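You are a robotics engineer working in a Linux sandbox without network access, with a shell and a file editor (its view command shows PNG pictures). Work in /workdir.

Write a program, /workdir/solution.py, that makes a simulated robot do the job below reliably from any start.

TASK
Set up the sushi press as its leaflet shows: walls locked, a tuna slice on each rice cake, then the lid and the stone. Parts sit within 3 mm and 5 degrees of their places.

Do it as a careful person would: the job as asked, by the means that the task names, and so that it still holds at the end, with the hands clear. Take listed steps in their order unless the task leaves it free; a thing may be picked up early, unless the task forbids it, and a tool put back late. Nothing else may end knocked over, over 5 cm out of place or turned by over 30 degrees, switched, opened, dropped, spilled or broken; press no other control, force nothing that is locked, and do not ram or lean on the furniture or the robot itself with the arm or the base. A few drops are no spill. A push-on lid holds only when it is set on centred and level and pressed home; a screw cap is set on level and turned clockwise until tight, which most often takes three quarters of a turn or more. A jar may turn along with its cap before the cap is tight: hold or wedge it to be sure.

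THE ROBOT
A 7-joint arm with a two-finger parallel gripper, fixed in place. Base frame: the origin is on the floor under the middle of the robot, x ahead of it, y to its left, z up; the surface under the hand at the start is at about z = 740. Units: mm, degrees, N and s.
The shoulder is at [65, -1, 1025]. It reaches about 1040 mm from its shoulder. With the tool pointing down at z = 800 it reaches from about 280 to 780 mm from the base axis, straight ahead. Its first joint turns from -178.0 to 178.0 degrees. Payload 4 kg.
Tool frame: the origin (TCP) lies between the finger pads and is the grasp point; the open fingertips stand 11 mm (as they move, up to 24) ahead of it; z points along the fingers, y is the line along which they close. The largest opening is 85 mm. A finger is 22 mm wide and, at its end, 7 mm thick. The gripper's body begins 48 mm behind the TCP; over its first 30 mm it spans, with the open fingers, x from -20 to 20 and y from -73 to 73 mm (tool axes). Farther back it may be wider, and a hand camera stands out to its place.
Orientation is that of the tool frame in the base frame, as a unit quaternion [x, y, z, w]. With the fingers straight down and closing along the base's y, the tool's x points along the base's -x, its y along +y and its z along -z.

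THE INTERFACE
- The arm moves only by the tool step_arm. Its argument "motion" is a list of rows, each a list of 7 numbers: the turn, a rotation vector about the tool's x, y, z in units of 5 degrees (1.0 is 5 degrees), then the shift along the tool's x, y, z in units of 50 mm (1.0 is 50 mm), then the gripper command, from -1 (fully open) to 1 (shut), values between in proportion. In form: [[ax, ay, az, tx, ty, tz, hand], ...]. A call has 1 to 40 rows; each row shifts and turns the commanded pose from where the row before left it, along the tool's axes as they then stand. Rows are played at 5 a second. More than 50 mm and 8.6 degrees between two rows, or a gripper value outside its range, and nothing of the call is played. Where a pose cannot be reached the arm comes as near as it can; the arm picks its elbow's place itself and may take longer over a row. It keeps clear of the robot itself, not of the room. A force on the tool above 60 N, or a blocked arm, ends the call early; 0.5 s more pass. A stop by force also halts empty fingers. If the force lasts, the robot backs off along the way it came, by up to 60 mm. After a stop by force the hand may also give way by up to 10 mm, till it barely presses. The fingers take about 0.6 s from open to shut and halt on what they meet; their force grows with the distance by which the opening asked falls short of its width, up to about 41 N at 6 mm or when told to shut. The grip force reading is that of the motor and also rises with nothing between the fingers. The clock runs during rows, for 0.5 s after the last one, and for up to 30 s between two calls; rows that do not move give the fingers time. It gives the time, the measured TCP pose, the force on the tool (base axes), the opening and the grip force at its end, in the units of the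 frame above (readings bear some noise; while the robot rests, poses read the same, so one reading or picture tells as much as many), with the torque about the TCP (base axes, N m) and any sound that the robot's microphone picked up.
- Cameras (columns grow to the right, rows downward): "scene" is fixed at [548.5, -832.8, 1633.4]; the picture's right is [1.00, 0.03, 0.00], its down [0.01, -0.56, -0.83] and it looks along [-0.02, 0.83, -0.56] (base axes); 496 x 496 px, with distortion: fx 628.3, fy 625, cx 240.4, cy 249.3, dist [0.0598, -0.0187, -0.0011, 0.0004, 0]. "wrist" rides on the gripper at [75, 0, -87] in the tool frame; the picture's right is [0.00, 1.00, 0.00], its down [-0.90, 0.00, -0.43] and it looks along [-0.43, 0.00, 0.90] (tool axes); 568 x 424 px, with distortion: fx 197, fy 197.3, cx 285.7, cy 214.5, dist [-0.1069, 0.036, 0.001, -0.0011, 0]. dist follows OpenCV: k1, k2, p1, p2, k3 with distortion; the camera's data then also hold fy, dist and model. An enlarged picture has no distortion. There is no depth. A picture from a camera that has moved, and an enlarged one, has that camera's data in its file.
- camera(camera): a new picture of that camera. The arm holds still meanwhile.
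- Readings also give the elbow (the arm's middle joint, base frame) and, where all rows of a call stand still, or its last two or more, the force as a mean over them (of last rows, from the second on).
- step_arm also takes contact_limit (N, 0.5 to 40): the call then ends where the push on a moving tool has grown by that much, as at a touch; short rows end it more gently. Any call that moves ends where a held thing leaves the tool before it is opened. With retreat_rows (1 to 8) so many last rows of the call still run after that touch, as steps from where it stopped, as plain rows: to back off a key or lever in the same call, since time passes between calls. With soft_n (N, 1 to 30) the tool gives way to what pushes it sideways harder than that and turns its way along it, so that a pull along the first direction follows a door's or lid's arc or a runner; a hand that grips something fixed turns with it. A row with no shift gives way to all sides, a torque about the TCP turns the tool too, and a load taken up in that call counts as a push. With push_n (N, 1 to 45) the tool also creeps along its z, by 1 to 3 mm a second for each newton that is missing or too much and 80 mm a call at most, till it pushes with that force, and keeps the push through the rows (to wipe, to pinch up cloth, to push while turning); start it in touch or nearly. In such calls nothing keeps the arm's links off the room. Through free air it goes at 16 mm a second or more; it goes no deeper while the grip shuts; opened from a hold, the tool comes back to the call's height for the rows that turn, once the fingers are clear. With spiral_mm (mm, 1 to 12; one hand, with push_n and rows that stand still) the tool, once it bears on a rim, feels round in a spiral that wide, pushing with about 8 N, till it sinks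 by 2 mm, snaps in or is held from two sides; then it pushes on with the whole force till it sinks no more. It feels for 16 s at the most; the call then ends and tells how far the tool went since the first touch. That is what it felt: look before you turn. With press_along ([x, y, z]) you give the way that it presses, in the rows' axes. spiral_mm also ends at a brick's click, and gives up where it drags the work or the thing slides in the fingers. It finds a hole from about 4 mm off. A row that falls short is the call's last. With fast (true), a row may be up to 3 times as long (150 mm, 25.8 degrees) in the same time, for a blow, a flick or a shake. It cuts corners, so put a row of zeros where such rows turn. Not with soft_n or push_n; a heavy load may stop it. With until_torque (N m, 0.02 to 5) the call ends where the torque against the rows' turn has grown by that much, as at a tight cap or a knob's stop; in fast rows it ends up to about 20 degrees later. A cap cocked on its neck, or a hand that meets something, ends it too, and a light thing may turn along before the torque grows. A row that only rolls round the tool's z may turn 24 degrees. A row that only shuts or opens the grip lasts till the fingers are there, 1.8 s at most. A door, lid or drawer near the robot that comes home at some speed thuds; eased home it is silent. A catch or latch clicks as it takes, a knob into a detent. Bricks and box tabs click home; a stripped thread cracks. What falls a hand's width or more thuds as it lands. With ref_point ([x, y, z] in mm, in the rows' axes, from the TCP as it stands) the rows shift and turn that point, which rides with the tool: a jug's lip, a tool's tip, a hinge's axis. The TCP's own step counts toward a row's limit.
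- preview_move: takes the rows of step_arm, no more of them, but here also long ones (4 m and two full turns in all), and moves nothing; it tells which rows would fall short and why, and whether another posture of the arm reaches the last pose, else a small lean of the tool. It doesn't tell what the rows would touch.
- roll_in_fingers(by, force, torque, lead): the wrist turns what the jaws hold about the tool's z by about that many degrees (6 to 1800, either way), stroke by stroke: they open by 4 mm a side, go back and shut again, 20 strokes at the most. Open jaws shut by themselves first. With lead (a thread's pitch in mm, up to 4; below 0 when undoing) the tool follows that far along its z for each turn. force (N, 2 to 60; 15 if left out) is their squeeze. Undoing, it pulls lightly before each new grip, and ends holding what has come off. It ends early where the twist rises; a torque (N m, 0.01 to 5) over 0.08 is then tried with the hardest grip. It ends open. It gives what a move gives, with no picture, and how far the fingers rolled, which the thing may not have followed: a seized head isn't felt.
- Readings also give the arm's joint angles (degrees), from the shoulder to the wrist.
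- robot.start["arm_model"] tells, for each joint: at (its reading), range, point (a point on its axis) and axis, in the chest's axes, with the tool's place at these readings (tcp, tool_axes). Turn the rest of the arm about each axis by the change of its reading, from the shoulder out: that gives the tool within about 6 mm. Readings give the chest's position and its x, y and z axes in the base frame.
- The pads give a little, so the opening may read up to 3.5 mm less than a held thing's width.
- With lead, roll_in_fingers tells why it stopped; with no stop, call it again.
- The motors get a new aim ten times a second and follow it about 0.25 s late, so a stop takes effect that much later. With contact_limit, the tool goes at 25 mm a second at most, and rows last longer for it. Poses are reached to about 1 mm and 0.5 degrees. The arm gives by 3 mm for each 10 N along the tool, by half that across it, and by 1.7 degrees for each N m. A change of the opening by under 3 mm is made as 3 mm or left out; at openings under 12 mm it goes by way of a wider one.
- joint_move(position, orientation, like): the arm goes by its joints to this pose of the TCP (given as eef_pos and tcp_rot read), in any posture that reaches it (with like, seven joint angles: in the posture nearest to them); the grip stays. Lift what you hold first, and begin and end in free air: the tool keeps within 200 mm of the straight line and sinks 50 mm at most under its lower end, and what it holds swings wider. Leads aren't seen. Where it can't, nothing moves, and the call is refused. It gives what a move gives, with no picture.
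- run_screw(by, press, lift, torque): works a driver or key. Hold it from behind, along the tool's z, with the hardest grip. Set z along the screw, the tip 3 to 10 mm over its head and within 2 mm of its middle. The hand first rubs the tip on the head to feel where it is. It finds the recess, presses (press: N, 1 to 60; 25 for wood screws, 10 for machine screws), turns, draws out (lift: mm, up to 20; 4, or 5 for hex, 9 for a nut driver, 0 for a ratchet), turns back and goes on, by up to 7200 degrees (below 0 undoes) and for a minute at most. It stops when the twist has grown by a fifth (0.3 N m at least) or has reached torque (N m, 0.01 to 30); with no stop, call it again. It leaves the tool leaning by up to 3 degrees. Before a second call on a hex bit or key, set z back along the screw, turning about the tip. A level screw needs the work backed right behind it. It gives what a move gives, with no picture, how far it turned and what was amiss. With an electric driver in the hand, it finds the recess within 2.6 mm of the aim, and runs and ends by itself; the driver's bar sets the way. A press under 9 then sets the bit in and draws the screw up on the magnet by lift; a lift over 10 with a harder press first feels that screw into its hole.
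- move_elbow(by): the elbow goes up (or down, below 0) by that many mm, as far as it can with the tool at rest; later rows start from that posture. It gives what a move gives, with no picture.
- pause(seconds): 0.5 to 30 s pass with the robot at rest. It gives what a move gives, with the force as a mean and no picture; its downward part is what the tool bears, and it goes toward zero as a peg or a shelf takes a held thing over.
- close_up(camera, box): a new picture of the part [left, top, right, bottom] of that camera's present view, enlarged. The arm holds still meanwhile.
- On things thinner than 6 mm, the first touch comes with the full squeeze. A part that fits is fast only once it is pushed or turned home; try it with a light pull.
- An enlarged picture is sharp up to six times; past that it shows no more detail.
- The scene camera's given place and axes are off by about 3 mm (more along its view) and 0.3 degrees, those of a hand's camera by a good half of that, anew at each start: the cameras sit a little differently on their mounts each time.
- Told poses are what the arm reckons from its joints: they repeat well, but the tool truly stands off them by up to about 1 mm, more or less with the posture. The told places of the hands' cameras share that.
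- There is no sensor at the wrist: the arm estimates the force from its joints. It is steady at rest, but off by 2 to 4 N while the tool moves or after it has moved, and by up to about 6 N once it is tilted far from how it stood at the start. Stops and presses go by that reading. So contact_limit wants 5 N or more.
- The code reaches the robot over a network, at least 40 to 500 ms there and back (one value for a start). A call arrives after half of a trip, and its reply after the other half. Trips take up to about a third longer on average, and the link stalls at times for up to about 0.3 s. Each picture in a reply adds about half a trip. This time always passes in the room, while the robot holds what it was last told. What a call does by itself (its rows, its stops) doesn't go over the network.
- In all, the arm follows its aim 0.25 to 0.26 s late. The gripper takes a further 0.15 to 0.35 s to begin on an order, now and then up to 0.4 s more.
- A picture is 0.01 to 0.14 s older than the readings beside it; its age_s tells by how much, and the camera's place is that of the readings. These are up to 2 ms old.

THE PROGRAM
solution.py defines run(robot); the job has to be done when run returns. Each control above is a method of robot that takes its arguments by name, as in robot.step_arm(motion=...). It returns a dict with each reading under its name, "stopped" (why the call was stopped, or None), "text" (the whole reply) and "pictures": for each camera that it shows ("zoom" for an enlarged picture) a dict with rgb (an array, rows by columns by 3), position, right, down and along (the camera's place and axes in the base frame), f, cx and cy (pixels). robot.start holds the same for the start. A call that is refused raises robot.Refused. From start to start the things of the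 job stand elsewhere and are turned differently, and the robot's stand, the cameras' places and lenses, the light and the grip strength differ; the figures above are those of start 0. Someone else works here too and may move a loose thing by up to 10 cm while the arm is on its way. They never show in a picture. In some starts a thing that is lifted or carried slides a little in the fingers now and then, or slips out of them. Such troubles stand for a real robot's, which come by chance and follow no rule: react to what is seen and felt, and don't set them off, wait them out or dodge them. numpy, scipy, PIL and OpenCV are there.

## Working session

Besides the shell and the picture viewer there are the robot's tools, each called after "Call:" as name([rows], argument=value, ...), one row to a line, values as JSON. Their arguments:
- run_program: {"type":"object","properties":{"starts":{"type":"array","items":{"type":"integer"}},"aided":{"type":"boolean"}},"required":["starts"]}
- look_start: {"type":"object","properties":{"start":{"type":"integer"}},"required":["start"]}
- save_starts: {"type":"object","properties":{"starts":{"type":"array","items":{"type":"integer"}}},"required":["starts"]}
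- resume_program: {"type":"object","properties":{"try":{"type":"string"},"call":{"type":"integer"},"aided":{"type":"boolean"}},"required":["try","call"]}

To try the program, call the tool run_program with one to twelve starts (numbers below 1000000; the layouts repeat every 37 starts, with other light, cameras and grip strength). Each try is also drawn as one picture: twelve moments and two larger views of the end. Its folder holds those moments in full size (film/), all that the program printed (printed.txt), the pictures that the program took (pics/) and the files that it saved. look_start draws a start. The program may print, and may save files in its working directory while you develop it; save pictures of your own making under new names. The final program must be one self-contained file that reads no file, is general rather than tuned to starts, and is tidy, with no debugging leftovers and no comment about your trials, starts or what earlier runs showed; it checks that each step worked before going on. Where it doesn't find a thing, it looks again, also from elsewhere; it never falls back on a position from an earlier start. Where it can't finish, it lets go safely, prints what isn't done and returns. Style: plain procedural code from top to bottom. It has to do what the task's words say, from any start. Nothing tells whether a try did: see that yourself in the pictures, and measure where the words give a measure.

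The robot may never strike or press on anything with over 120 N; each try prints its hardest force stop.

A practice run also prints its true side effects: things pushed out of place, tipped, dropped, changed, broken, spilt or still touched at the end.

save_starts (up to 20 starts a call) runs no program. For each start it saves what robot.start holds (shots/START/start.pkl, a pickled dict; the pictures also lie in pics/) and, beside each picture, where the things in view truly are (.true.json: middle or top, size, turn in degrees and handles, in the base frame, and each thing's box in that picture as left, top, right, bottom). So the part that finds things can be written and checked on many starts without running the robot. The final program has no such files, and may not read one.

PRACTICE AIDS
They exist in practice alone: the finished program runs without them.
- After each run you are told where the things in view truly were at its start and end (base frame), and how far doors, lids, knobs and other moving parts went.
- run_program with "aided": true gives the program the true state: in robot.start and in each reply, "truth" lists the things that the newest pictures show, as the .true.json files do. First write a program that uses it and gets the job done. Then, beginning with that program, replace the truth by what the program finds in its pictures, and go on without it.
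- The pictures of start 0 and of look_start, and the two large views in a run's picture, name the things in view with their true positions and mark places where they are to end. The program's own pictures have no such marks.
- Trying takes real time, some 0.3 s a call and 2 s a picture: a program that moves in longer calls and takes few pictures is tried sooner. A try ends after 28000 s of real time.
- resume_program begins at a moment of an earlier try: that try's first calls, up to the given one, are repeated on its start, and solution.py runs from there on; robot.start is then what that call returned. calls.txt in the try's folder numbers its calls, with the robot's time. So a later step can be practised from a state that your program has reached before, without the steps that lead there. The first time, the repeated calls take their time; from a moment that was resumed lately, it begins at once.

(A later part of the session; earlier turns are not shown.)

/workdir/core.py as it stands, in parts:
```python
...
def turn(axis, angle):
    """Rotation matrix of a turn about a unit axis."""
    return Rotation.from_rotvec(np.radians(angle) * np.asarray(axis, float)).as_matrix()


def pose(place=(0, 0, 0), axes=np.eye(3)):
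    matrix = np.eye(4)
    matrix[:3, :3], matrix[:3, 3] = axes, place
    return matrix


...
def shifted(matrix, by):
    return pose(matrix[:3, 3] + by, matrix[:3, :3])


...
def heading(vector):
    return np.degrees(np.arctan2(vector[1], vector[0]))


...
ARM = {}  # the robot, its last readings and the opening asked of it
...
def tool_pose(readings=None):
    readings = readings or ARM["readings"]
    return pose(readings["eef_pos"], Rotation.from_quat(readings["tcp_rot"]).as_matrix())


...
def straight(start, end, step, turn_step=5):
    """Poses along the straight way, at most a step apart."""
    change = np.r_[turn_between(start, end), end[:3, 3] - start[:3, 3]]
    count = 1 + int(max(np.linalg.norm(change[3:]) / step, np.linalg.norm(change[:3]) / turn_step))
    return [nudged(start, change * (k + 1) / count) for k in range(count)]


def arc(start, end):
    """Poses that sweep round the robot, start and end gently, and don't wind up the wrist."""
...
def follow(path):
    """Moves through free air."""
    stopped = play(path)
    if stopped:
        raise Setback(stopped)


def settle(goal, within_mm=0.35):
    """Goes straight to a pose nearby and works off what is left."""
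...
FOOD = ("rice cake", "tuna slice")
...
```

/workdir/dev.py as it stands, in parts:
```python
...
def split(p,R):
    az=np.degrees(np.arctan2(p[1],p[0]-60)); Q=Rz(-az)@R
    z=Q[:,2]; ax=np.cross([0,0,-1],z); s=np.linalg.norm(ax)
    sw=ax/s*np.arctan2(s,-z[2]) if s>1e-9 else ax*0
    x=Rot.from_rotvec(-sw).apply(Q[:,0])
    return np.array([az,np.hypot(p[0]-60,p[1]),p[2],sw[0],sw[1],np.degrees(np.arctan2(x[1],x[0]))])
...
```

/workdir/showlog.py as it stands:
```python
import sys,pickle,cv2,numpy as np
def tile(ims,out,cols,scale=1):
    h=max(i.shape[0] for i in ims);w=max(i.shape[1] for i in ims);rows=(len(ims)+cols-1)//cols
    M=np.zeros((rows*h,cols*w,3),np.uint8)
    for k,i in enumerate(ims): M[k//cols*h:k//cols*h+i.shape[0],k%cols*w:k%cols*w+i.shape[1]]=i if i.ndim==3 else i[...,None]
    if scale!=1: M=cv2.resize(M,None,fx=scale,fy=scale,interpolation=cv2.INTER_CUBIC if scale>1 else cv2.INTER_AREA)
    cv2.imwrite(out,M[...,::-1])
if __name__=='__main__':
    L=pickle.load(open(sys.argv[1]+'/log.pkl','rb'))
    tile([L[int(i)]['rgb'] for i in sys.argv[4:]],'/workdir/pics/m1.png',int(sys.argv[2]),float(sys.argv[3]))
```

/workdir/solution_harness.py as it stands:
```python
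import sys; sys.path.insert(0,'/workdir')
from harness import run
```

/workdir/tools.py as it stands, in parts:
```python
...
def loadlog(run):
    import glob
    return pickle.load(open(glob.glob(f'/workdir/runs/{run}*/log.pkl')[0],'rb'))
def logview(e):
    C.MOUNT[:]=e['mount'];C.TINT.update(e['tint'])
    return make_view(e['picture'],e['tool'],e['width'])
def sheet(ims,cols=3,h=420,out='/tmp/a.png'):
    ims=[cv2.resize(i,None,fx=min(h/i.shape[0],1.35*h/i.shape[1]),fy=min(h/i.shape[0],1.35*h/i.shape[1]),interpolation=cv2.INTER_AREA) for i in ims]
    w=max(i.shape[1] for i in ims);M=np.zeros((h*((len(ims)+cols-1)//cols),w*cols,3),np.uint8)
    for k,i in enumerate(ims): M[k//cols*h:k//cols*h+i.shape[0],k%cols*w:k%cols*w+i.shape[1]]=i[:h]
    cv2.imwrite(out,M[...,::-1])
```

Call:
resume_program(try="010_start1", call=125)

```text
start 1: the program ran to its end; ended at 721 s after 454 calls; force stops 0; side effects: none; picture: runs/013_start1/film.png
truly, at the start (base frame, mm): press base middle [476.0, 390.0, 752.0], turned -48.0 degrees; long press wall middle [294.0, 577.0, 772.0], turned -47.0 degrees; short press wall middle [188.0, 559.0, 772.0], turned -47.0 degrees; long press wall middle [261.0, 546.0, 772.0], turned -47.0 degrees; short press wall middle [269.0, 472.0, 772.0], turned -47.0 degrees; rice cake middle [494.0, 118.0, 754.0], turned -66.0 degrees; tuna slice middle [527.0, 46.0, 749.0], turned -66.0 degrees; rice cake middle [560.0, 148.0, 754.0], turned -66.0 degrees; tuna slice middle [593.0, 75.0, 749.0], turned -66.0 degrees; rice cake middle [625.0, 178.0, 754.0], turned -66.0 degrees; tuna slice middle [658.0, 105.0, 749.0], turned -66.0 degrees; press lid middle [61.0, 507.0, 765.0], turned 125.0 degrees; press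 stone middle [254.0, 390.0, 770.0], turned -14.0 degrees; draining board middle [221.0, 509.0, 747.0], turned -47.0 degrees; grinder nut middle [13.0, 734.0, 893.0], turned -45.0 degrees; grinder head middle [13.0, 734.0, 865.0], turned -45.0 degrees
truly, at the end (base frame, mm): press base middle [476.0, 390.0, 752.0], turned -49.0 degrees; long press wall middle [500.0, 411.0, 780.0], turned -49.0 degrees; short press wall middle [529.0, 329.0, 780.0], turned -139.0 degrees; long press wall middle [452.0, 369.0, 780.0], turned -49.0 degrees; short press wall middle [422.0, 451.0, 780.0], turned -139.0 degrees; rice cake middle [495.0, 118.0, 754.0], turned -66.0 degrees; tuna slice middle [527.0, 45.0, 749.0], turned -66.0 degrees; rice cake middle [559.0, 148.0, 754.0], turned -66.0 degrees; tuna slice middle [592.0, 75.0, 749.0], turned -66.0 degrees; rice cake middle [626.0, 177.0, 754.0], turned -65.0 degrees; tuna slice middle [657.0, 105.0, 749.0], turned -66.0 degrees; press lid middle [61.0, 507.0, 765.0], turned 125.0 degrees; press stone middle [254.0, 390.0, 770.0], turned -14.0 degrees; sushi plate middle [576.0, 112.0, 744.0], turned -66.0 degrees; press leaflet middle [874.0, 387.0, 873.0], turned -45.0 degrees
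```

```bash
cd /workdir && python3 - <<'EOF'
import glob
for l in open(sorted(glob.glob('runs/*/log.txt'))[-1]):
    p=l.split()
    if p[0]=='==': print('\n',l.strip())
    else: print(p[1]+'>'+p[2].split('(')[0]+('S' if 'S' in p[2] else ''),end=' ')
EOF
```

```text
 == (560.0, 148.6) 65 44.3
44.8/1.3(1.4)>44.8/1.2 45.6/1.5(2.2S)>45.1/0.5 44.5/1.9(1.3)>44.5/1.0 44.8/1.6(1.2)>44.8/1.1 43.1/2.4(1.2)>43.1/2.7 44.8/0.5(1.2)>44.8/0.5 45.1/1.3(2.1S)>45.1/1.3 44.5/1.7(1.0)>44.5/1.4 44.8/1.2(1.2)>44.8/0.7 43.1/2.2(1.6)>43.7/2.4 44.8/1.3(1.2)>44.8/0.8 43.1/2.2(1.3)>43.1/2.5 44.5/1.3(1.3)>44.5/1.3 44.8/0.7(1.3)>44.8/1.5 43.1/2.5(1.3)>43.1/2.5 44.8/1.6(1.0)>44.8/0.9 44.8/1.2(1.2)>44.8/1.0 45.1/0.2(2.1S)>44.0/1.7 44.5/1.3(1.2)>44.5/1.0 44.8/1.0(1.3)>44.8/1.2 43.1/1.4(1.6)>43.7/2.2 44.8/1.2(1.2)>44.8/1.6 
 == (494.3, 118.8) 53 44.3
42.8/7.0(1.2)>49.6/2.7S 44.5/0.9(1.2)>44.5/1.3 44.8/1.3(1.3)>44.8/1.4 43.7/3.3(1.1)>43.7/2.1 44.8/1.1(1.3)>44.8/0.9 42.3/4.4(1.3)>42.0/3.2 44.5/1.4(1.2)>44.5/1.4 44.8/1.3(1.2)>44.8/1.2 43.1/2.7(1.2)>43.1/2.6 44.5/1.7(1.2)>44.5/1.2 44.8/1.2(1.3)>44.8/1.3 43.1/2.2(1.5)>43.1/1.9 44.8/1.1(1.2)>44.8/1.4 45.6/0.0(1.8)>45.9/0.5S 43.1/2.2(1.0)>43.1/2.0 44.8/1.0(1.3)>44.8/1.1 44.8/0.7(1.3)>44.8/1.1 43.7/2.1(1.2)>43.1/1.6 44.8/0.8(1.0)>44.8/0.7 45.1/0.1(2.0S)>45.1/0.6 44.8/1.2(1.2)>44.8/0.8 42.8/2.2(1.3)>42.8/1.9 
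 == (625.5, 178.4) 48 44.5
45.1/1.0(1.3)>45.1/1.0 43.1/1.8(1.4)>43.1/2.0 44.8/1.1(1.4)>44.8/2.1 45.1/1.8(1.3)>45.1/1.2 43.1/2.4(1.4)>43.1/2.7 44.0/1.6(1.4)>44.0/1.6 42.3/3.5(1.3)>42.3/3.7 44.0/1.2(1.3)>44.0/2.4 42.8/5.0(1.3)>42.3/2.3 43.7/2.5(1.4)>43.7/2.2 44.8/1.4(1.4)>44.8/0.9 42.3/3.1(1.3)>42.3/3.1 44.0/1.9(1.4)>44.0/1.6 43.7/3.2(1.4)>43.7/2.3 44.8/1.0(1.3)>44.8/1.0 45.1/0.9(1.4)>45.1/1.2 43.7/2.2(1.4)>43.7/1.9 45.1/1.4(1.3)>45.1/1.3 43.7/2.4(1.4)>43.7/2.5 44.8/0.7(1.3)>44.8/1.1 45.1/0.9(1.4)>45.1/0.8 43.1/1.4(1.4)>43.7/2.1 
 == (592.7, 75.6) 58 44.7
45.6/1.5(1.2)>45.6/0.8 45.1/2.3(1.2)>45.1/2.0 45.6/1.4(1.3)>45.6/0.4 45.1/2.0(1.3)>45.1/2.1 45.6/1.6(1.4)>45.6/0.9 45.1/1.9(1.2)>45.1/2.0 45.6/1.7(1.2)>45.6/1.0 45.1/1.8(1.3)>45.1/2.4 45.6/1.0(1.2)>45.6/1.4 45.1/2.5(1.2)>45.1/2.0 45.6/1.6(1.3)>45.6/1.2 45.1/1.8(1.3)>45.1/2.1 45.6/1.8(1.2)>45.6/1.2 45.1/2.3(1.0)>45.1/1.7 45.6/1.4(1.2)>45.6/1.7 45.1/2.1(1.6)>45.1/2.3 45.6/1.0(1.2)>45.6/0.8 45.1/2.2(1.3)>45.1/2.3 45.6/1.5(1.2)>45.6/1.5 45.1/2.1(1.2)>45.1/1.9 45.6/0.8(1.2)>45.6/2.1 45.1/2.1(1.2)>45.1/2.2 
 == (527.2, 46.2) 50 44.7
45.6/1.7(1.1)>45.6/1.0 45.1/2.2(1.2)>45.1/1.8 45.6/0.8(1.2)>45.6/1.5 45.1/1.9(1.2)>45.1/2.1 45.6/0.9(1.2)>45.6/1.7 45.1/2.3(1.3)>45.1/2.2 45.6/0.8(1.1)>45.6/1.2 45.1/1.8(1.0)>45.1/2.7 45.6/1.0(1.0)>45.6/0.8 45.1/2.0(1.3)>45.1/2.2 45.6/1.1(1.2)>45.6/0.9 45.1/2.0(1.2)>45.1/2.3 45.6/1.3(1.2)>45.6/1.5 45.1/1.6(1.3)>45.1/2.9 45.6/0.9(1.2)>45.6/1.3 45.1/2.1(1.2)>45.1/1.6 45.6/1.2(1.2)>45.6/1.0 45.1/2.2(1.2)>45.1/2.6 45.6/1.5(1.1)>45.6/1.5 45.1/2.5(1.3)>45.1/1.7 45.6/1.3(1.3)>45.6/1.4 45.1/2.3(1.3)>45.1/2.1 
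 == (658.3, 105.4) 65 44.3
44.8/2.9(1.2)>44.8/2.9 44.8/0.8(2.1S)>44.8/1.3 45.1/1.5(1.3)>45.1/1.3 44.8/1.7(1.2)>44.8/2.4 45.1/1.5(1.2)>45.1/0.9 44.8/1.7(1.4)>44.8/1.8 45.1/0.9(1.3)>45.1/0.8 44.8/2.5(1.3)>44.8/2.1 45.1/1.6(1.3)>45.1/1.2 44.8/1.4(1.2)>44.8/2.1 45.1/1.2(1.4)>45.1/1.3 44.8/1.9(1.4)>44.8/2.0 45.1/1.2(1.5)>45.1/1.4 44.8/1.7(1.3)>44.8/2.0 45.1/0.5(1.2)>45.1/1.0 44.8/2.2(1.2)>44.8/2.1 45.1/1.5(1.2)>45.1/1.2 44.8/2.2(1.3)>44.8/1.8 45.1/1.5(1.3)>45.1/1.2 44.8/2.3(1.4)>44.8/2.1 45.1/0.8(1.3)>45.1/2.0 44.8/2.5(1.4)>44.8/2.1 
```

```bash
cd /workdir && python3 - <<'EOF'
import json,collections
S=collections.defaultdict(set)
for s in range(37):
    for t in json.load(open(f'shots/{s}/pics/000_scene.true.json'))['things']:
        if 'size' in t: S[t['name']].add(tuple(t['size']))
for k,v in S.items(): print(k,len(v),list(v)[:3])
EOF
cat > exp1.py <<'EOF'
import sys; sys.path.insert(0,'/workdir')
import numpy as np, cv2
import core as C
def run(robot):
    C.ARM.update(robot=robot,readings=robot.start,opening=65)
    out=open('log.txt','w');seen=set()
    def op(w,n=1):
        t=C.ARM['readings']['time']
        r=robot.step_arm(motion=[[0]*6+[1-w/42.5]]*n);C.ARM['readings']=r;C.ARM['opening']=w
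        if r['stopped'] and r['stopped'] not in seen: seen.add(r['stopped']);print(r['stopped'])
        return '%.1f/%.1f(%.1f%s)'%(r['gripper_width'],r['finger_force'],r['time']-t,'S' if r['stopped'] else '')
    def go(xy,z):
        op(65)
        T=C.pose([*xy,z],C.turn(C.EZ,YAW)@C.DOWN)
        C.follow(C.straight(C.tool_pose(),C.shifted(C.tool_pose(),40*C.EZ),15));C.settle(C.shifted(T,40*C.EZ));C.settle(T);return T
    YAW=C.heading(C.tool_pose()[:3,0])
    def pic(): robot.close_up(camera='wrist',box=[220,150,350,250])
    for xy,z,a,b in [((560.0,148.6),778.5,59,45.0),((494.3,118.8),778.5,59,45.4),((625.5,178.4),778.5,59,45.8),((592.7,75.6),769,58,45.0)]:
        T=go(xy,z);print('==',xy,a,b,file=out)
        for k in range(26 if z>770 else 2): print(op(a),op(b),op(b,2),file=out)
        pic()
        try:
            U=C.shifted(T,80*C.EZ);C.follow(C.straight(T,U,22));V=C.shifted(U,[-100,100,0])@C.pose(axes=C.turn(C.EZ,80))
            C.follow(C.arc(U,V));C.follow(C.arc(V,U));C.follow(C.straight(U,C.shifted(T,20*C.EZ),22));pic();C.settle(C.shifted(T,1*C.EZ))
        except C.Setback as e: print(e)
    op(65);out.close()
EOF
cp exp1.py solution.py
```

```text
press base 1 [(220.0, 120.0, 24.0)]
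long press wall 1 [(204.0, 12.0, 48.0)]
short press wall 1 [(100.0, 12.0, 48.0)]
rice cake 1 [(47.0, 47.0, 20.0)]
tuna slice 1 [(46.0, 46.0, 11.0)]
press lid 1 [(148.0, 50.0, 34.0)]
press stone 1 [(74.0, 46.0, 45.0)]
draining board 1 [(230.0, 250.0, 15.0)]
grinder nut 1 [(23.0, 23.0, 15.0)]
grinder head 1 [(56.0, 56.0, 41.0)]
sushi plate 1 [(170.0, 220.0, 8.0)]
box leaflet 1 [(420.0, 193.0, 265.0)]
grinder barrel 1 [(58.0, 58.0, 92.0)]
```

Call:
resume_program(try="010_start1", call=125)

```text
start 1: the program ran to its end; ended at 569 s after 318 calls; force stops 0; side effects: none; picture: runs/014_start1/film.png
truly, at the start (base frame, mm): press base middle [476.0, 390.0, 752.0], turned -48.0 degrees; long press wall middle [294.0, 577.0, 772.0], turned -47.0 degrees; short press wall middle [188.0, 559.0, 772.0], turned -47.0 degrees; long press wall middle [261.0, 546.0, 772.0], turned -47.0 degrees; short press wall middle [269.0, 472.0, 772.0], turned -47.0 degrees; rice cake middle [494.0, 118.0, 754.0], turned -66.0 degrees; tuna slice middle [527.0, 46.0, 749.0], turned -66.0 degrees; rice cake middle [560.0, 148.0, 754.0], turned -66.0 degrees; tuna slice middle [593.0, 75.0, 749.0], turned -66.0 degrees; rice cake middle [625.0, 178.0, 754.0], turned -66.0 degrees; tuna slice middle [658.0, 105.0, 749.0], turned -66.0 degrees; press lid middle [61.0, 507.0, 765.0], turned 125.0 degrees; press stone middle [254.0, 390.0, 770.0], turned -14.0 degrees; draining board middle [221.0, 509.0, 747.0], turned -47.0 degrees; grinder nut middle [13.0, 734.0, 893.0], turned -45.0 degrees; grinder head middle [13.0, 734.0, 865.0], turned -45.0 degrees
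truly, at the end (base frame, mm): press base middle [476.0, 390.0, 752.0], turned -49.0 degrees; long press wall middle [500.0, 411.0, 780.0], turned -49.0 degrees; short press wall middle [529.0, 329.0, 780.0], turned -139.0 degrees; long press wall middle [452.0, 369.0, 780.0], turned -49.0 degrees; short press wall middle [422.0, 451.0, 780.0], turned -139.0 degrees; rice cake middle [495.0, 118.0, 754.0], turned -66.0 degrees; tuna slice middle [527.0, 46.0, 749.0], turned -66.0 degrees; rice cake middle [559.0, 148.0, 754.0], turned -66.0 degrees; tuna slice middle [592.0, 76.0, 749.0], turned -65.0 degrees; rice cake middle [624.0, 177.0, 754.0], turned -66.0 degrees; tuna slice middle [658.0, 105.0, 749.0], turned -66.0 degrees; press lid middle [61.0, 507.0, 765.0], turned 125.0 degrees; press stone middle [254.0, 390.0, 770.0], turned -14.0 degrees; sushi plate middle [576.0, 112.0, 744.0], turned -66.0 degrees; press leaflet middle [874.0, 387.0, 873.0], turned -45.0 degrees
stopped in row 2: the held thing left the tool; the commanded pose is now the measured one
stopped in row 1: the held thing left the tool; the commanded pose is now the measured one
```

```bash
cd /workdir && python3 - <<'EOF'
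import glob,cv2,os
f=sorted(glob.glob('runs/*/log.txt'))[-1]
for l in open(f):
    p=l.split()
    if p[0]=='==': print('\n',l.strip())
    else: print(p[1].replace('(1.2)','').replace('(1.3)','')+'>'+p[2].split('/')[0]+('S' if 'S' in p[2] else ''),end=' ')
from tools import sheet
fs=sorted(glob.glob(os.path.dirname(f)+'/pics/*zoom*.png'))[-8:]
sheet([cv2.imread(f)[...,::-1] for f in fs],4,280)
EOF
```

```text
 == (560.0, 148.6) 59 45.0
39.5/12.4>45.6S 45.1/0.9>45.1 45.6/1.7(1.0)>45.1 42.8/4.0>42.8 44.0/1.8>44.0 45.1/0.4>45.1 41.7/21.4(1.1)>45.6S 45.1/1.0>45.1 45.6/1.1>45.6 44.0/2.6>44.0 45.1/1.1>45.1 45.6/0.8>45.6 43.7/2.0>43.7 44.0/2.2(1.4)>44.0 45.1/0.7>45.1 45.6/1.4>45.6 43.7/2.3(1.5)>43.7 44.0/1.8(1.1)>44.0 45.1/1.4>45.1 45.6/1.5>45.6 42.3/2.9(1.5)>42.8 44.0/1.5(1.4)>44.0 45.1/0.9(1.0)>45.1 43.7/3.4>43.7 43.7/2.6>43.7 45.1/0.7>45.1 
 == (494.3, 118.8) 59 45.4
44.0/1.4(1.5)>44.5 45.6/1.0(1.1)>45.6 45.9/0.9(1.0)>45.9 46.8/0.1(2.0S)>55.2 45.9/0.8(1.0)>45.6 45.9/1.1>45.9 44.0/1.6(1.4)>44.0 44.0/1.8>44.0 45.6/1.4>45.6 45.9/1.1>45.6 45.9/0.4(2.0S)>46.5 45.6/0.9>45.6 45.6/0.7>45.9 45.6/0.4(2.0S)>45.9 45.6/1.2(1.4)>45.6 45.6/0.9>45.6 38.9/9.1(1.4)>45.6S 44.0/1.9(1.5)>44.0 44.0/1.8(1.4)>44.0 45.6/1.3(1.0)>45.1 45.9/1.7(1.0)>45.6 45.9/1.2>45.9 44.0/2.2>44.0 44.0/1.9(1.4)>44.0 44.0/0.9(1.5)>44.0 45.6/0.7>45.6 
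 == (625.5, 178.4) 59 45.8
46.8/1.4>46.8 45.9/0.4>45.9 46.5/1.4>46.5 46.5/1.2>46.8 45.9/1.0>45.9 45.9/0.9>45.9 46.5/1.1(1.0)>46.5 46.8/0.6(1.0)>46.8 45.9/1.0>45.9 46.5/1.2>45.9 46.8/1.0>46.8 45.9/0.8>45.9 46.5/0.6>46.5 46.5/0.4>46.5 46.8/1.2>46.8 46.5/1.5>45.9 46.5/1.1>45.9 46.8/0.7>46.5 45.9/1.0>45.9 45.9/0.9>45.9 46.5/0.8(1.0)>46.5 46.8/0.8>46.8 45.9/1.0>45.9 46.5/0.8>45.9 46.8/1.0>46.8 45.9/1.4>45.9 
 == (592.7, 75.6) 58 45.0
45.1/1.1>45.1 45.6/1.1>45.6 
```

View /tmp/a.png

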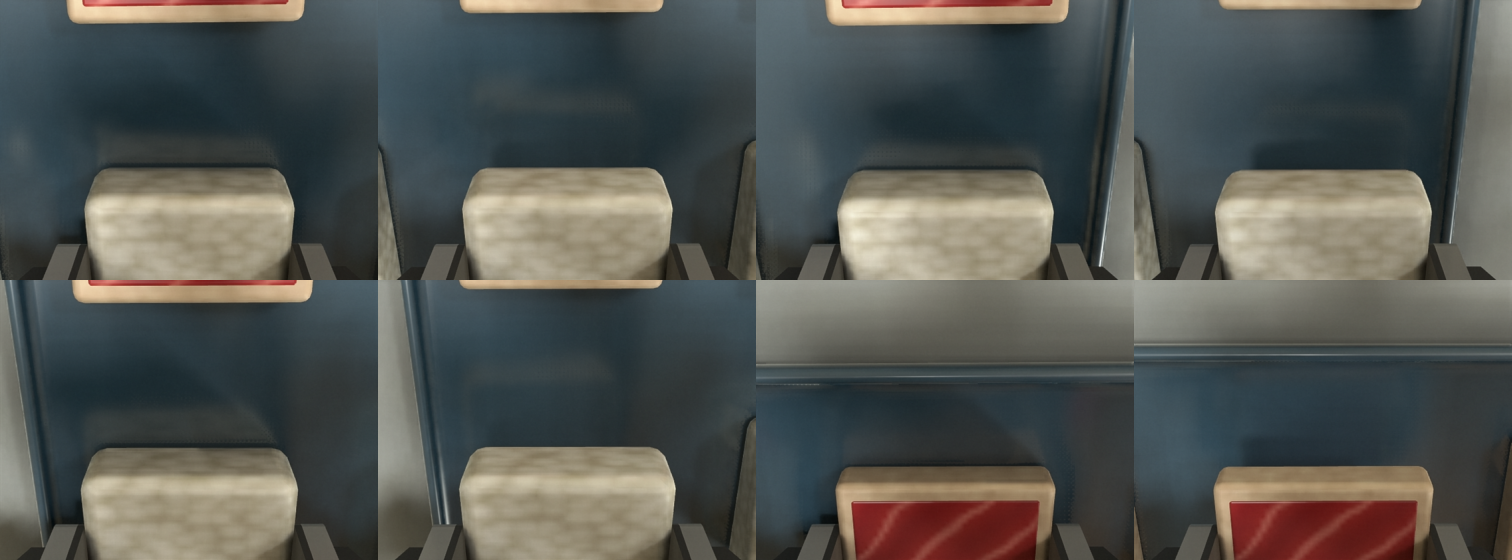

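```bash
cd /workdir
cp solution_harness.py solution.py; grep -v '^       ' runs/010_start1/printed.txt | cut -c1-170 | sed -n '91,200p' | grep -vE 'press True|opening' | head -50; ls runs/010_start3; grep -E 'in hand|SITS|Trying' runs/010_start3/printed.txt | cut -c1-170 | head -20
```

```text
[ 293.2] plan stops 0 cpu 0.0 cost 5.9 width 47 open 65 release 59 lift 0.0 grip [ 0.    0.   24.18] from [ 38. 416. 775.   0.  -0.   3.] to [ 43. 573. 798.   0.   0.  -2
[ 298.7]   feel short -0.54 side [-0.3  -0.05  0.55] F [0.0, -0.6, 1.3] 
[ 298.7]   hover [385.7  257.25 750.47] yaw 131.60 tilt 0.00 s0.64 joints [ 50.  38.  17. 113. -20.  31.  22.]
[ 303.9]   in hand True s0.77 slid(tool) [-3.74  0.02  5.43] [ 0.   -8.11  0.  ] w 42.0 f 1.1 joints [ 54.  46.  20.  75. -17.  62.  10.]
[ 305.3]   in hand True s0.72 slid(tool) [0.78 0.02 0.46] [ 0.   -0.02 -0.  ] w 42.0 f 1.1 joints [ 55.  41.  20.  86. -18.  48.  12.]
[ 311.8]   feel short 2.80 side [-0.15 -0.12 -2.8 ] F [0.2, -0.6, 0.7] stopped in row 9: the force on the tool changed by as much as was asked; the commanded pose now lie
[ 313.2]   in hand False s0.54 slid(tool) [-5.22 -0.   -1.28] [-0.   -8.08  0.  ] w 42.0 f 1.9 joints [ 55.  40.  19.  86. -17.  48.  12.]
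Trying again: the rice cake doesn't show in the fingers
[ 318.1]   feel short 0.00 side [-0.28  0.04 -0.02] F [-0.6, 0.0, 0.3] 
[ 328.8] look_near [374.2  244.71 754.14] cpu 2
[ 328.8] missing []
[ 333.7] inspect rice cake True [383.34 253.65 748.7 ] yaw 39.78 tilt 7.77 s0.83
[ 333.7] plan stops 0 cpu 0.0 cost 6.3 width 47 open 65 release 59 lift 0.0 grip [ 0.    0.   24.18] from [ 39. 411. 773.  -8.  -0. -89.] to [ 43. 573. 798.   0.   0.  -2
Trying again: the rice cake isn't where it was
[ 348.4] look_near [383.31 253.66 748.69] cpu 2
[ 348.4] missing []
[ 353.6] inspect rice cake True [369.61 349.46 750.43] yaw 41.23 tilt 18.08 s0.74
[ 353.6] plan stops 0 cpu 0.0 cost 6.9 width 47 open 65 release 59 lift 0.0 grip [ 0.   -3.35 25.43] from [ 49. 467. 776. -11.   1. -98.] to [ 43. 576. 799.   0.   7.  -2
[ 365.1]   feel short -0.38 side [ 0.34 -0.25  0.47] F [0.6, -0.2, 1.1] 
[ 365.1]   hover [368.68 349.62 750.17] yaw 41.45 tilt 18.09 s0.88 joints [ 82.  49.  43. 101. -30.  44. -76.]
[ 375.9]   in hand False s0.49 slid(tool) [-4.15  0.01  5.28] [-0.  -8.2  0. ] w 42.0 f 3.8 joints [ 51.  52.  17.  63. -13.  75.   6.]
Trying again: the rice cake doesn't show in the fingers
[ 380.6]   feel short 0.39 side [-0.25 -0.06 -0.39] F [-0.8, -0.6, 0.7] 
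[ 391.5] look_near [374.2  244.89 754.77] cpu 2
[ 391.5] missing []
[ 396.5] inspect rice cake True [377.06 247.55 750.78] yaw 40.32 tilt 0.00 s0.67
[ 396.5] plan stops 0 cpu 0.0 cost 6.1 width 47 open 65 release 59 lift 0.0 grip [ 0.    0.   24.18] from [ 38. 402. 775.   0.   0. -88.] to [ 43. 572. 798.  -0.  -0.  -2
[ 405.4]   feel short -0.73 side [0.59 0.79 0.74] F [0.2, -0.1, 0.7] 
[ 405.4]   hover [376.69 247.79 750.76] yaw 40.02 tilt 0.00 s0.62 joints [ 58.  39.  29. 116. -35.  33. -55.]
[ 414.5]   in hand True s0.84 slid(tool) [-3.11  0.    5.76] [ 0.   -7.94 -0.  ] w 42.0 f 1.8 joints [49. 46. 11. 75. -9. 61.  5.]
[ 415.9]   in hand True s0.78 slid(tool) [ 0.38 -0.    0.06] [-0.    0.02  0.  ] w 42.0 f 1.9 joints [ 50.  40.  11.  86. -10.  47.   6.]
[ 419.8]   feel short 5.42 side [-0.35 -0.18 -5.42] F [0.1, -0.4, -0.4] stopped in row 9: the force on the tool changed by as much as was asked; the commanded pose now li
[ 421.2]   in hand False s0.40 slid(tool) [5.23 0.01 6.5 ] [ 0.    7.96 -0.  ] w 42.0 f 1.7 joints [50. 40. 10. 86. -9. 47.  5.]
Trying again: the rice cake doesn't show in the fingers
[ 426.0]   feel short 0.45 side [-0.04  0.59 -0.47] F [0.1, -0.3, 1.2] 
[ 436.8] look_near [373.74 244.32 754.68] cpu 2
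[ 436.8] missing []
[ 442.3] inspect rice cake True [376.86 247.37 750.73] yaw 129.04 tilt 0.00 s0.65
[ 442.3] plan stops 0 cpu 0.0 cost 5.9 width 47 open 65 release 59 lift 0.0 grip [ 0.    0.   24.18] from [ 38. 402. 775.  -0.  -0.   1.] to [ 43. 573. 798.   0.   0.  -2
[ 448.0]   feel short 0.40 side [ 0.24 -0.09 -0.4 ] F [-0.1, -1.4, 1.3] 
[ 448.0]   hover [376.04 246.61 750.72] yaw 129.10 tilt 0.00 s0.64 joints [ 42.  37.   6. 116.  -8.  28.   9.]
[ 456.0]   in hand True s0.61 slid(tool) [-2.96  0.    5.86] [-0.   -8.01  0.  ] w 40.9 f 2.5 joints [47. 46.  8. 74. -6. 61.  3.]
[ 457.4]   in hand True s0.64 slid(tool) [ 0.27 -0.    0.06] [ 0.    0.03 -0.  ] w 40.9 f 2.9 joints [48. 40.  8. 86. -6. 47.  4.]
Trying again: stopped in row 9: the held thing left the tool; the commanded pose is now the measured one
[ 468.8]   feel short -0.00 side [-0.09 -0.51 -0.  ] F [-1.0, -0.9, 0.8] 
[ 479.6] look_near [373.98 245.37 751.09] cpu 1
[ 479.6] missing []
[ 484.5] inspect rice cake True [377.72 249.32 749.38] yaw 40.13 tilt 11.34 s0.91
[ 484.5] plan stops 0 cpu 0.0 cost 6.4 width 47 open 65 release 59 lift 0.0 grip [ 0.    0.   24.18] from [ 39. 404. 773. -11.  -0. -89.] to [ 43. 573. 798.  -1.   1.  -2
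[ 495.3]   feel short -0.25 side [-0.11  0.39  0.18] F [0.0, -0.6, 2.3] 
o020_inspect.jpg
o021_inspect.jpg
o022_hover.jpg
o023_put.jpg
o024_sits.jpg
o025_inspect.jpg
o026_inspect.jpg
o027_hover.jpg
o028_put.jpg
o029_sits.jpg
o030_inspect.jpg
o031_inspect.jpg
o032_hover.jpg
o033_put.jpg
o034_sits.jpg
o035_inspect.jpg
o036_inspect.jpg
o037_hover.jpg
o038_put.jpg
o039_sits.jpg
o040_inspect.jpg
o041_inspect.jpg
o042_hover.jpg
o043_put.jpg
o044_put.jpg
o045_put.jpg
o046_near.jpg
o047_near.jpg
o048_near.jpg
o049_near.jpg
o050_inspect.jpg
o051_inspect.jpg
o052_hover.jpg
o053_put.jpg
o054_put.jpg
o055_put.jpg
o056_near.jpg
o057_near.jpg
o058_near.jpg
o059_near.jpg
o060_inspect.jpg
o061_inspect.jpg
o062_hover.jpg
o063_put.jpg
o064_put.jpg
o065_near.jpg
o066_near.jpg
o067_near.jpg
o068_near.jpg
o069_inspect.jpg
o070_inspect.jpg
o071_hover.jpg
o072_put.jpg
o073_put.jpg
o074_put.jpg
o075_near.jpg
o076_near.jpg
o077_near.jpg
o078_near.jpg
o079_inspect.jpg
o080_inspect.jpg
o081_hover.jpg
o082_put.jpg
o083_put.jpg
o084_put.jpg
o085_near.jpg
o086_near.jpg
o087_near.jpg
o088_near.jpg
o089_inspect.jpg
o090_inspect.jpg
o091_hover.jpg
o092_put.jpg
o093_put.jpg
o094_near.jpg
o095_near.jpg
o096_near.jpg
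o097_near.jpg
o098_inspect.jpg
o099_inspect.jpg
o100_hover.jpg
o101_put.jpg
o102_put.jpg
o103_put.jpg
o104_near.jpg
o105_near.jpg
o106_near.jpg
o107_near.jpg
o108_inspect.jpg
o109_inspect.jpg
o110_hover.jpg
o111_put.jpg
o112_put.jpg
o113_put.jpg
o114_near.jpg
o115_near.jpg
o116_near.jpg
o117_near.jpg
o118_inspect.jpg
o119_inspect.jpg
o120_hover.jpg
o121_put.jpg
o122_put.jpg
o123_put.jpg
o124_near.jpg
o125_near.jpg
o126_near.jpg
o127_near.jpg
o128_inspect.jpg
o129_inspect.jpg
o130_hover.jpg
o131_put.jpg
o132_put.jpg
o133_near.jpg
o134_near.jpg
o135_near.jpg
o136_near.jpg
o137_put.jpg
o138_near.jpg
o139_near.jpg
o140_near.jpg
o141_near.jpg
o142_put.jpg
o143_near.jpg
o144_near.jpg
o145_near.jpg
o146_near.jpg
o147_near.jpg
o148_near.jpg
o149_near.jpg
o150_near.jpg
o151_inspect.jpg
o152_inspect.jpg
pics
printed.txt
solution.py
[ 103.6]   in hand True s0.87 slid(tool) [ 0.65 -0.27  0.35] [-0.09  0.64 -0.19] w 12.0 f 32.6 joints [ -9.  41.  16.  91. -14.  50.  45.]
[ 113.5] SITS 0 long wall True rel [ 0.1  31.82 28.12] rot [0.11 0.15 0.09] s0.95
[ 139.2]   in hand True s0.89 slid(tool) [ 0.2  -0.11  0.48] [-0.04  0.08 -0.15] w 12.0 f 32.6 joints [-15.  45.  17.  82. -14.  55.  50.]
[ 149.0] SITS 1 long wall True rel [ -0.51 -32.15  28.15] rot [ 0.23  0.23 -0.09] s0.95
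[ 171.1]   in hand True s0.88 slid(tool) [-0.21  0.15 -0.24] [ 0.04 -0.11  0.11] w 12.0 f 33.0 joints [  0.  50.  37.  69. -30.  70. -38.]
[ 182.6] SITS 2 short wall True rel [81.1   0.07 28.17] rot [-0.01 -0.22 90.15] s0.92
[ 207.8]   in hand True s0.88 slid(tool) [-0.    0.12 -0.09] [ 0.04 -0.33  0.06] w 12.0 f 32.6 joints [  1.  38.  46.  99. -32.  57. -19.]
[ 219.0] SITS 3 short wall True rel [-81.77   1.08  28.16] rot [ -0.06   0.16 -89.69] s0.94
[ 243.2]   in hand True s0.61 slid(tool) [-7.47 -0.    4.71] [  0.   -18.01  -0.  ] w 42.5 f 2.8 joints [  2.  46.  44.  86. -34.  62. -26.]
[ 245.5]   in hand True s0.74 slid(tool) [3.17 0.   6.45] [ 0.    8.07 -0.  ] w 42.5 f 3.1 joints [ 19.  44.  52.  98. -28.  43. -35.]
[ 247.5]   in hand True s0.74 slid(tool) [0.89 0.03 0.2 ] [-0.    0.09  0.01] w 42.5 f 3.3 joints [ 12.  43.  48.  92. -30.  53. -31.]
Trying again: stopped in row 7: the held thing left the tool; the commanded pose is now the measured one
[ 294.5]   in hand True s0.73 slid(tool) [-3.4  -0.02  5.85] [-0.   -8.05 -0.01] w 42.5 f 3.0 joints [  3.  46.  45.  87. -36.  62. -25.]
[ 296.5]   in hand True s0.71 slid(tool) [ 0.95 -0.02  0.46] [ 0.   -0.02 -0.  ] w 42.5 f 3.3 joints [ 11.  44.  49.  92. -33.  54. -29.]
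[ 305.9]   in hand False s0.52 slid(tool) [-5.44 -0.01 -1.23] [ 0.   -8.11 -0.  ] w 42.5 f 2.9 joints [ 11.  44.  48.  92. -32.  54. -30.]
Trying again: the rice cake doesn't show in the fingers
[ 348.6]   in hand True s0.71 slid(tool) [-3.38 -0.01  5.91] [ 0.   -8.05 -0.  ] w 42.0 f 3.8 joints [  4.  47.  46.  86. -36.  63. -25.]
[ 350.5]   in hand True s0.69 slid(tool) [ 0.9  -0.    0.09] [-0.   -0.04 -0.  ] w 42.0 f 2.6 joints [ 11.  45.  50.  92. -34.  54. -28.]
Trying again: stopped in row 8: the held thing left the tool; the commanded pose is now the measured one
[ 398.3]   in hand True s0.81 slid(tool) [-3.63  0.    5.52] [ 0.   -8.01 -0.  ] w 42.8 f 2.5 joints [  4.  47.  46.  86. -36.  63. -24.]
```

```bash
cd /workdir && python3 - <<'EOF'
from tools import *
L=loadlog('010_start1')
idx=[i for i,e in enumerate(L) if e['tag']=='put'][3:8]
print(idx)
ims=[]
for i in idx[:3]:
    ims.append(np.clip(logview(L[i])['rgb'],0,255).astype(np.uint8))
for i in idx[:3]:
    ims.append(cv2.imread('runs/010_start1/o%03d_put.jpg'%i)[...,::-1])
print([i.shape for i in ims])
sheet(ims,3,480)
EOF
```

```text
[38, 43, 44, 52, 53]
[(421, 568, 3), (421, 568, 3), (421, 568, 3), (421, 568, 3), (421, 568, 3), (421, 568, 3)]
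```

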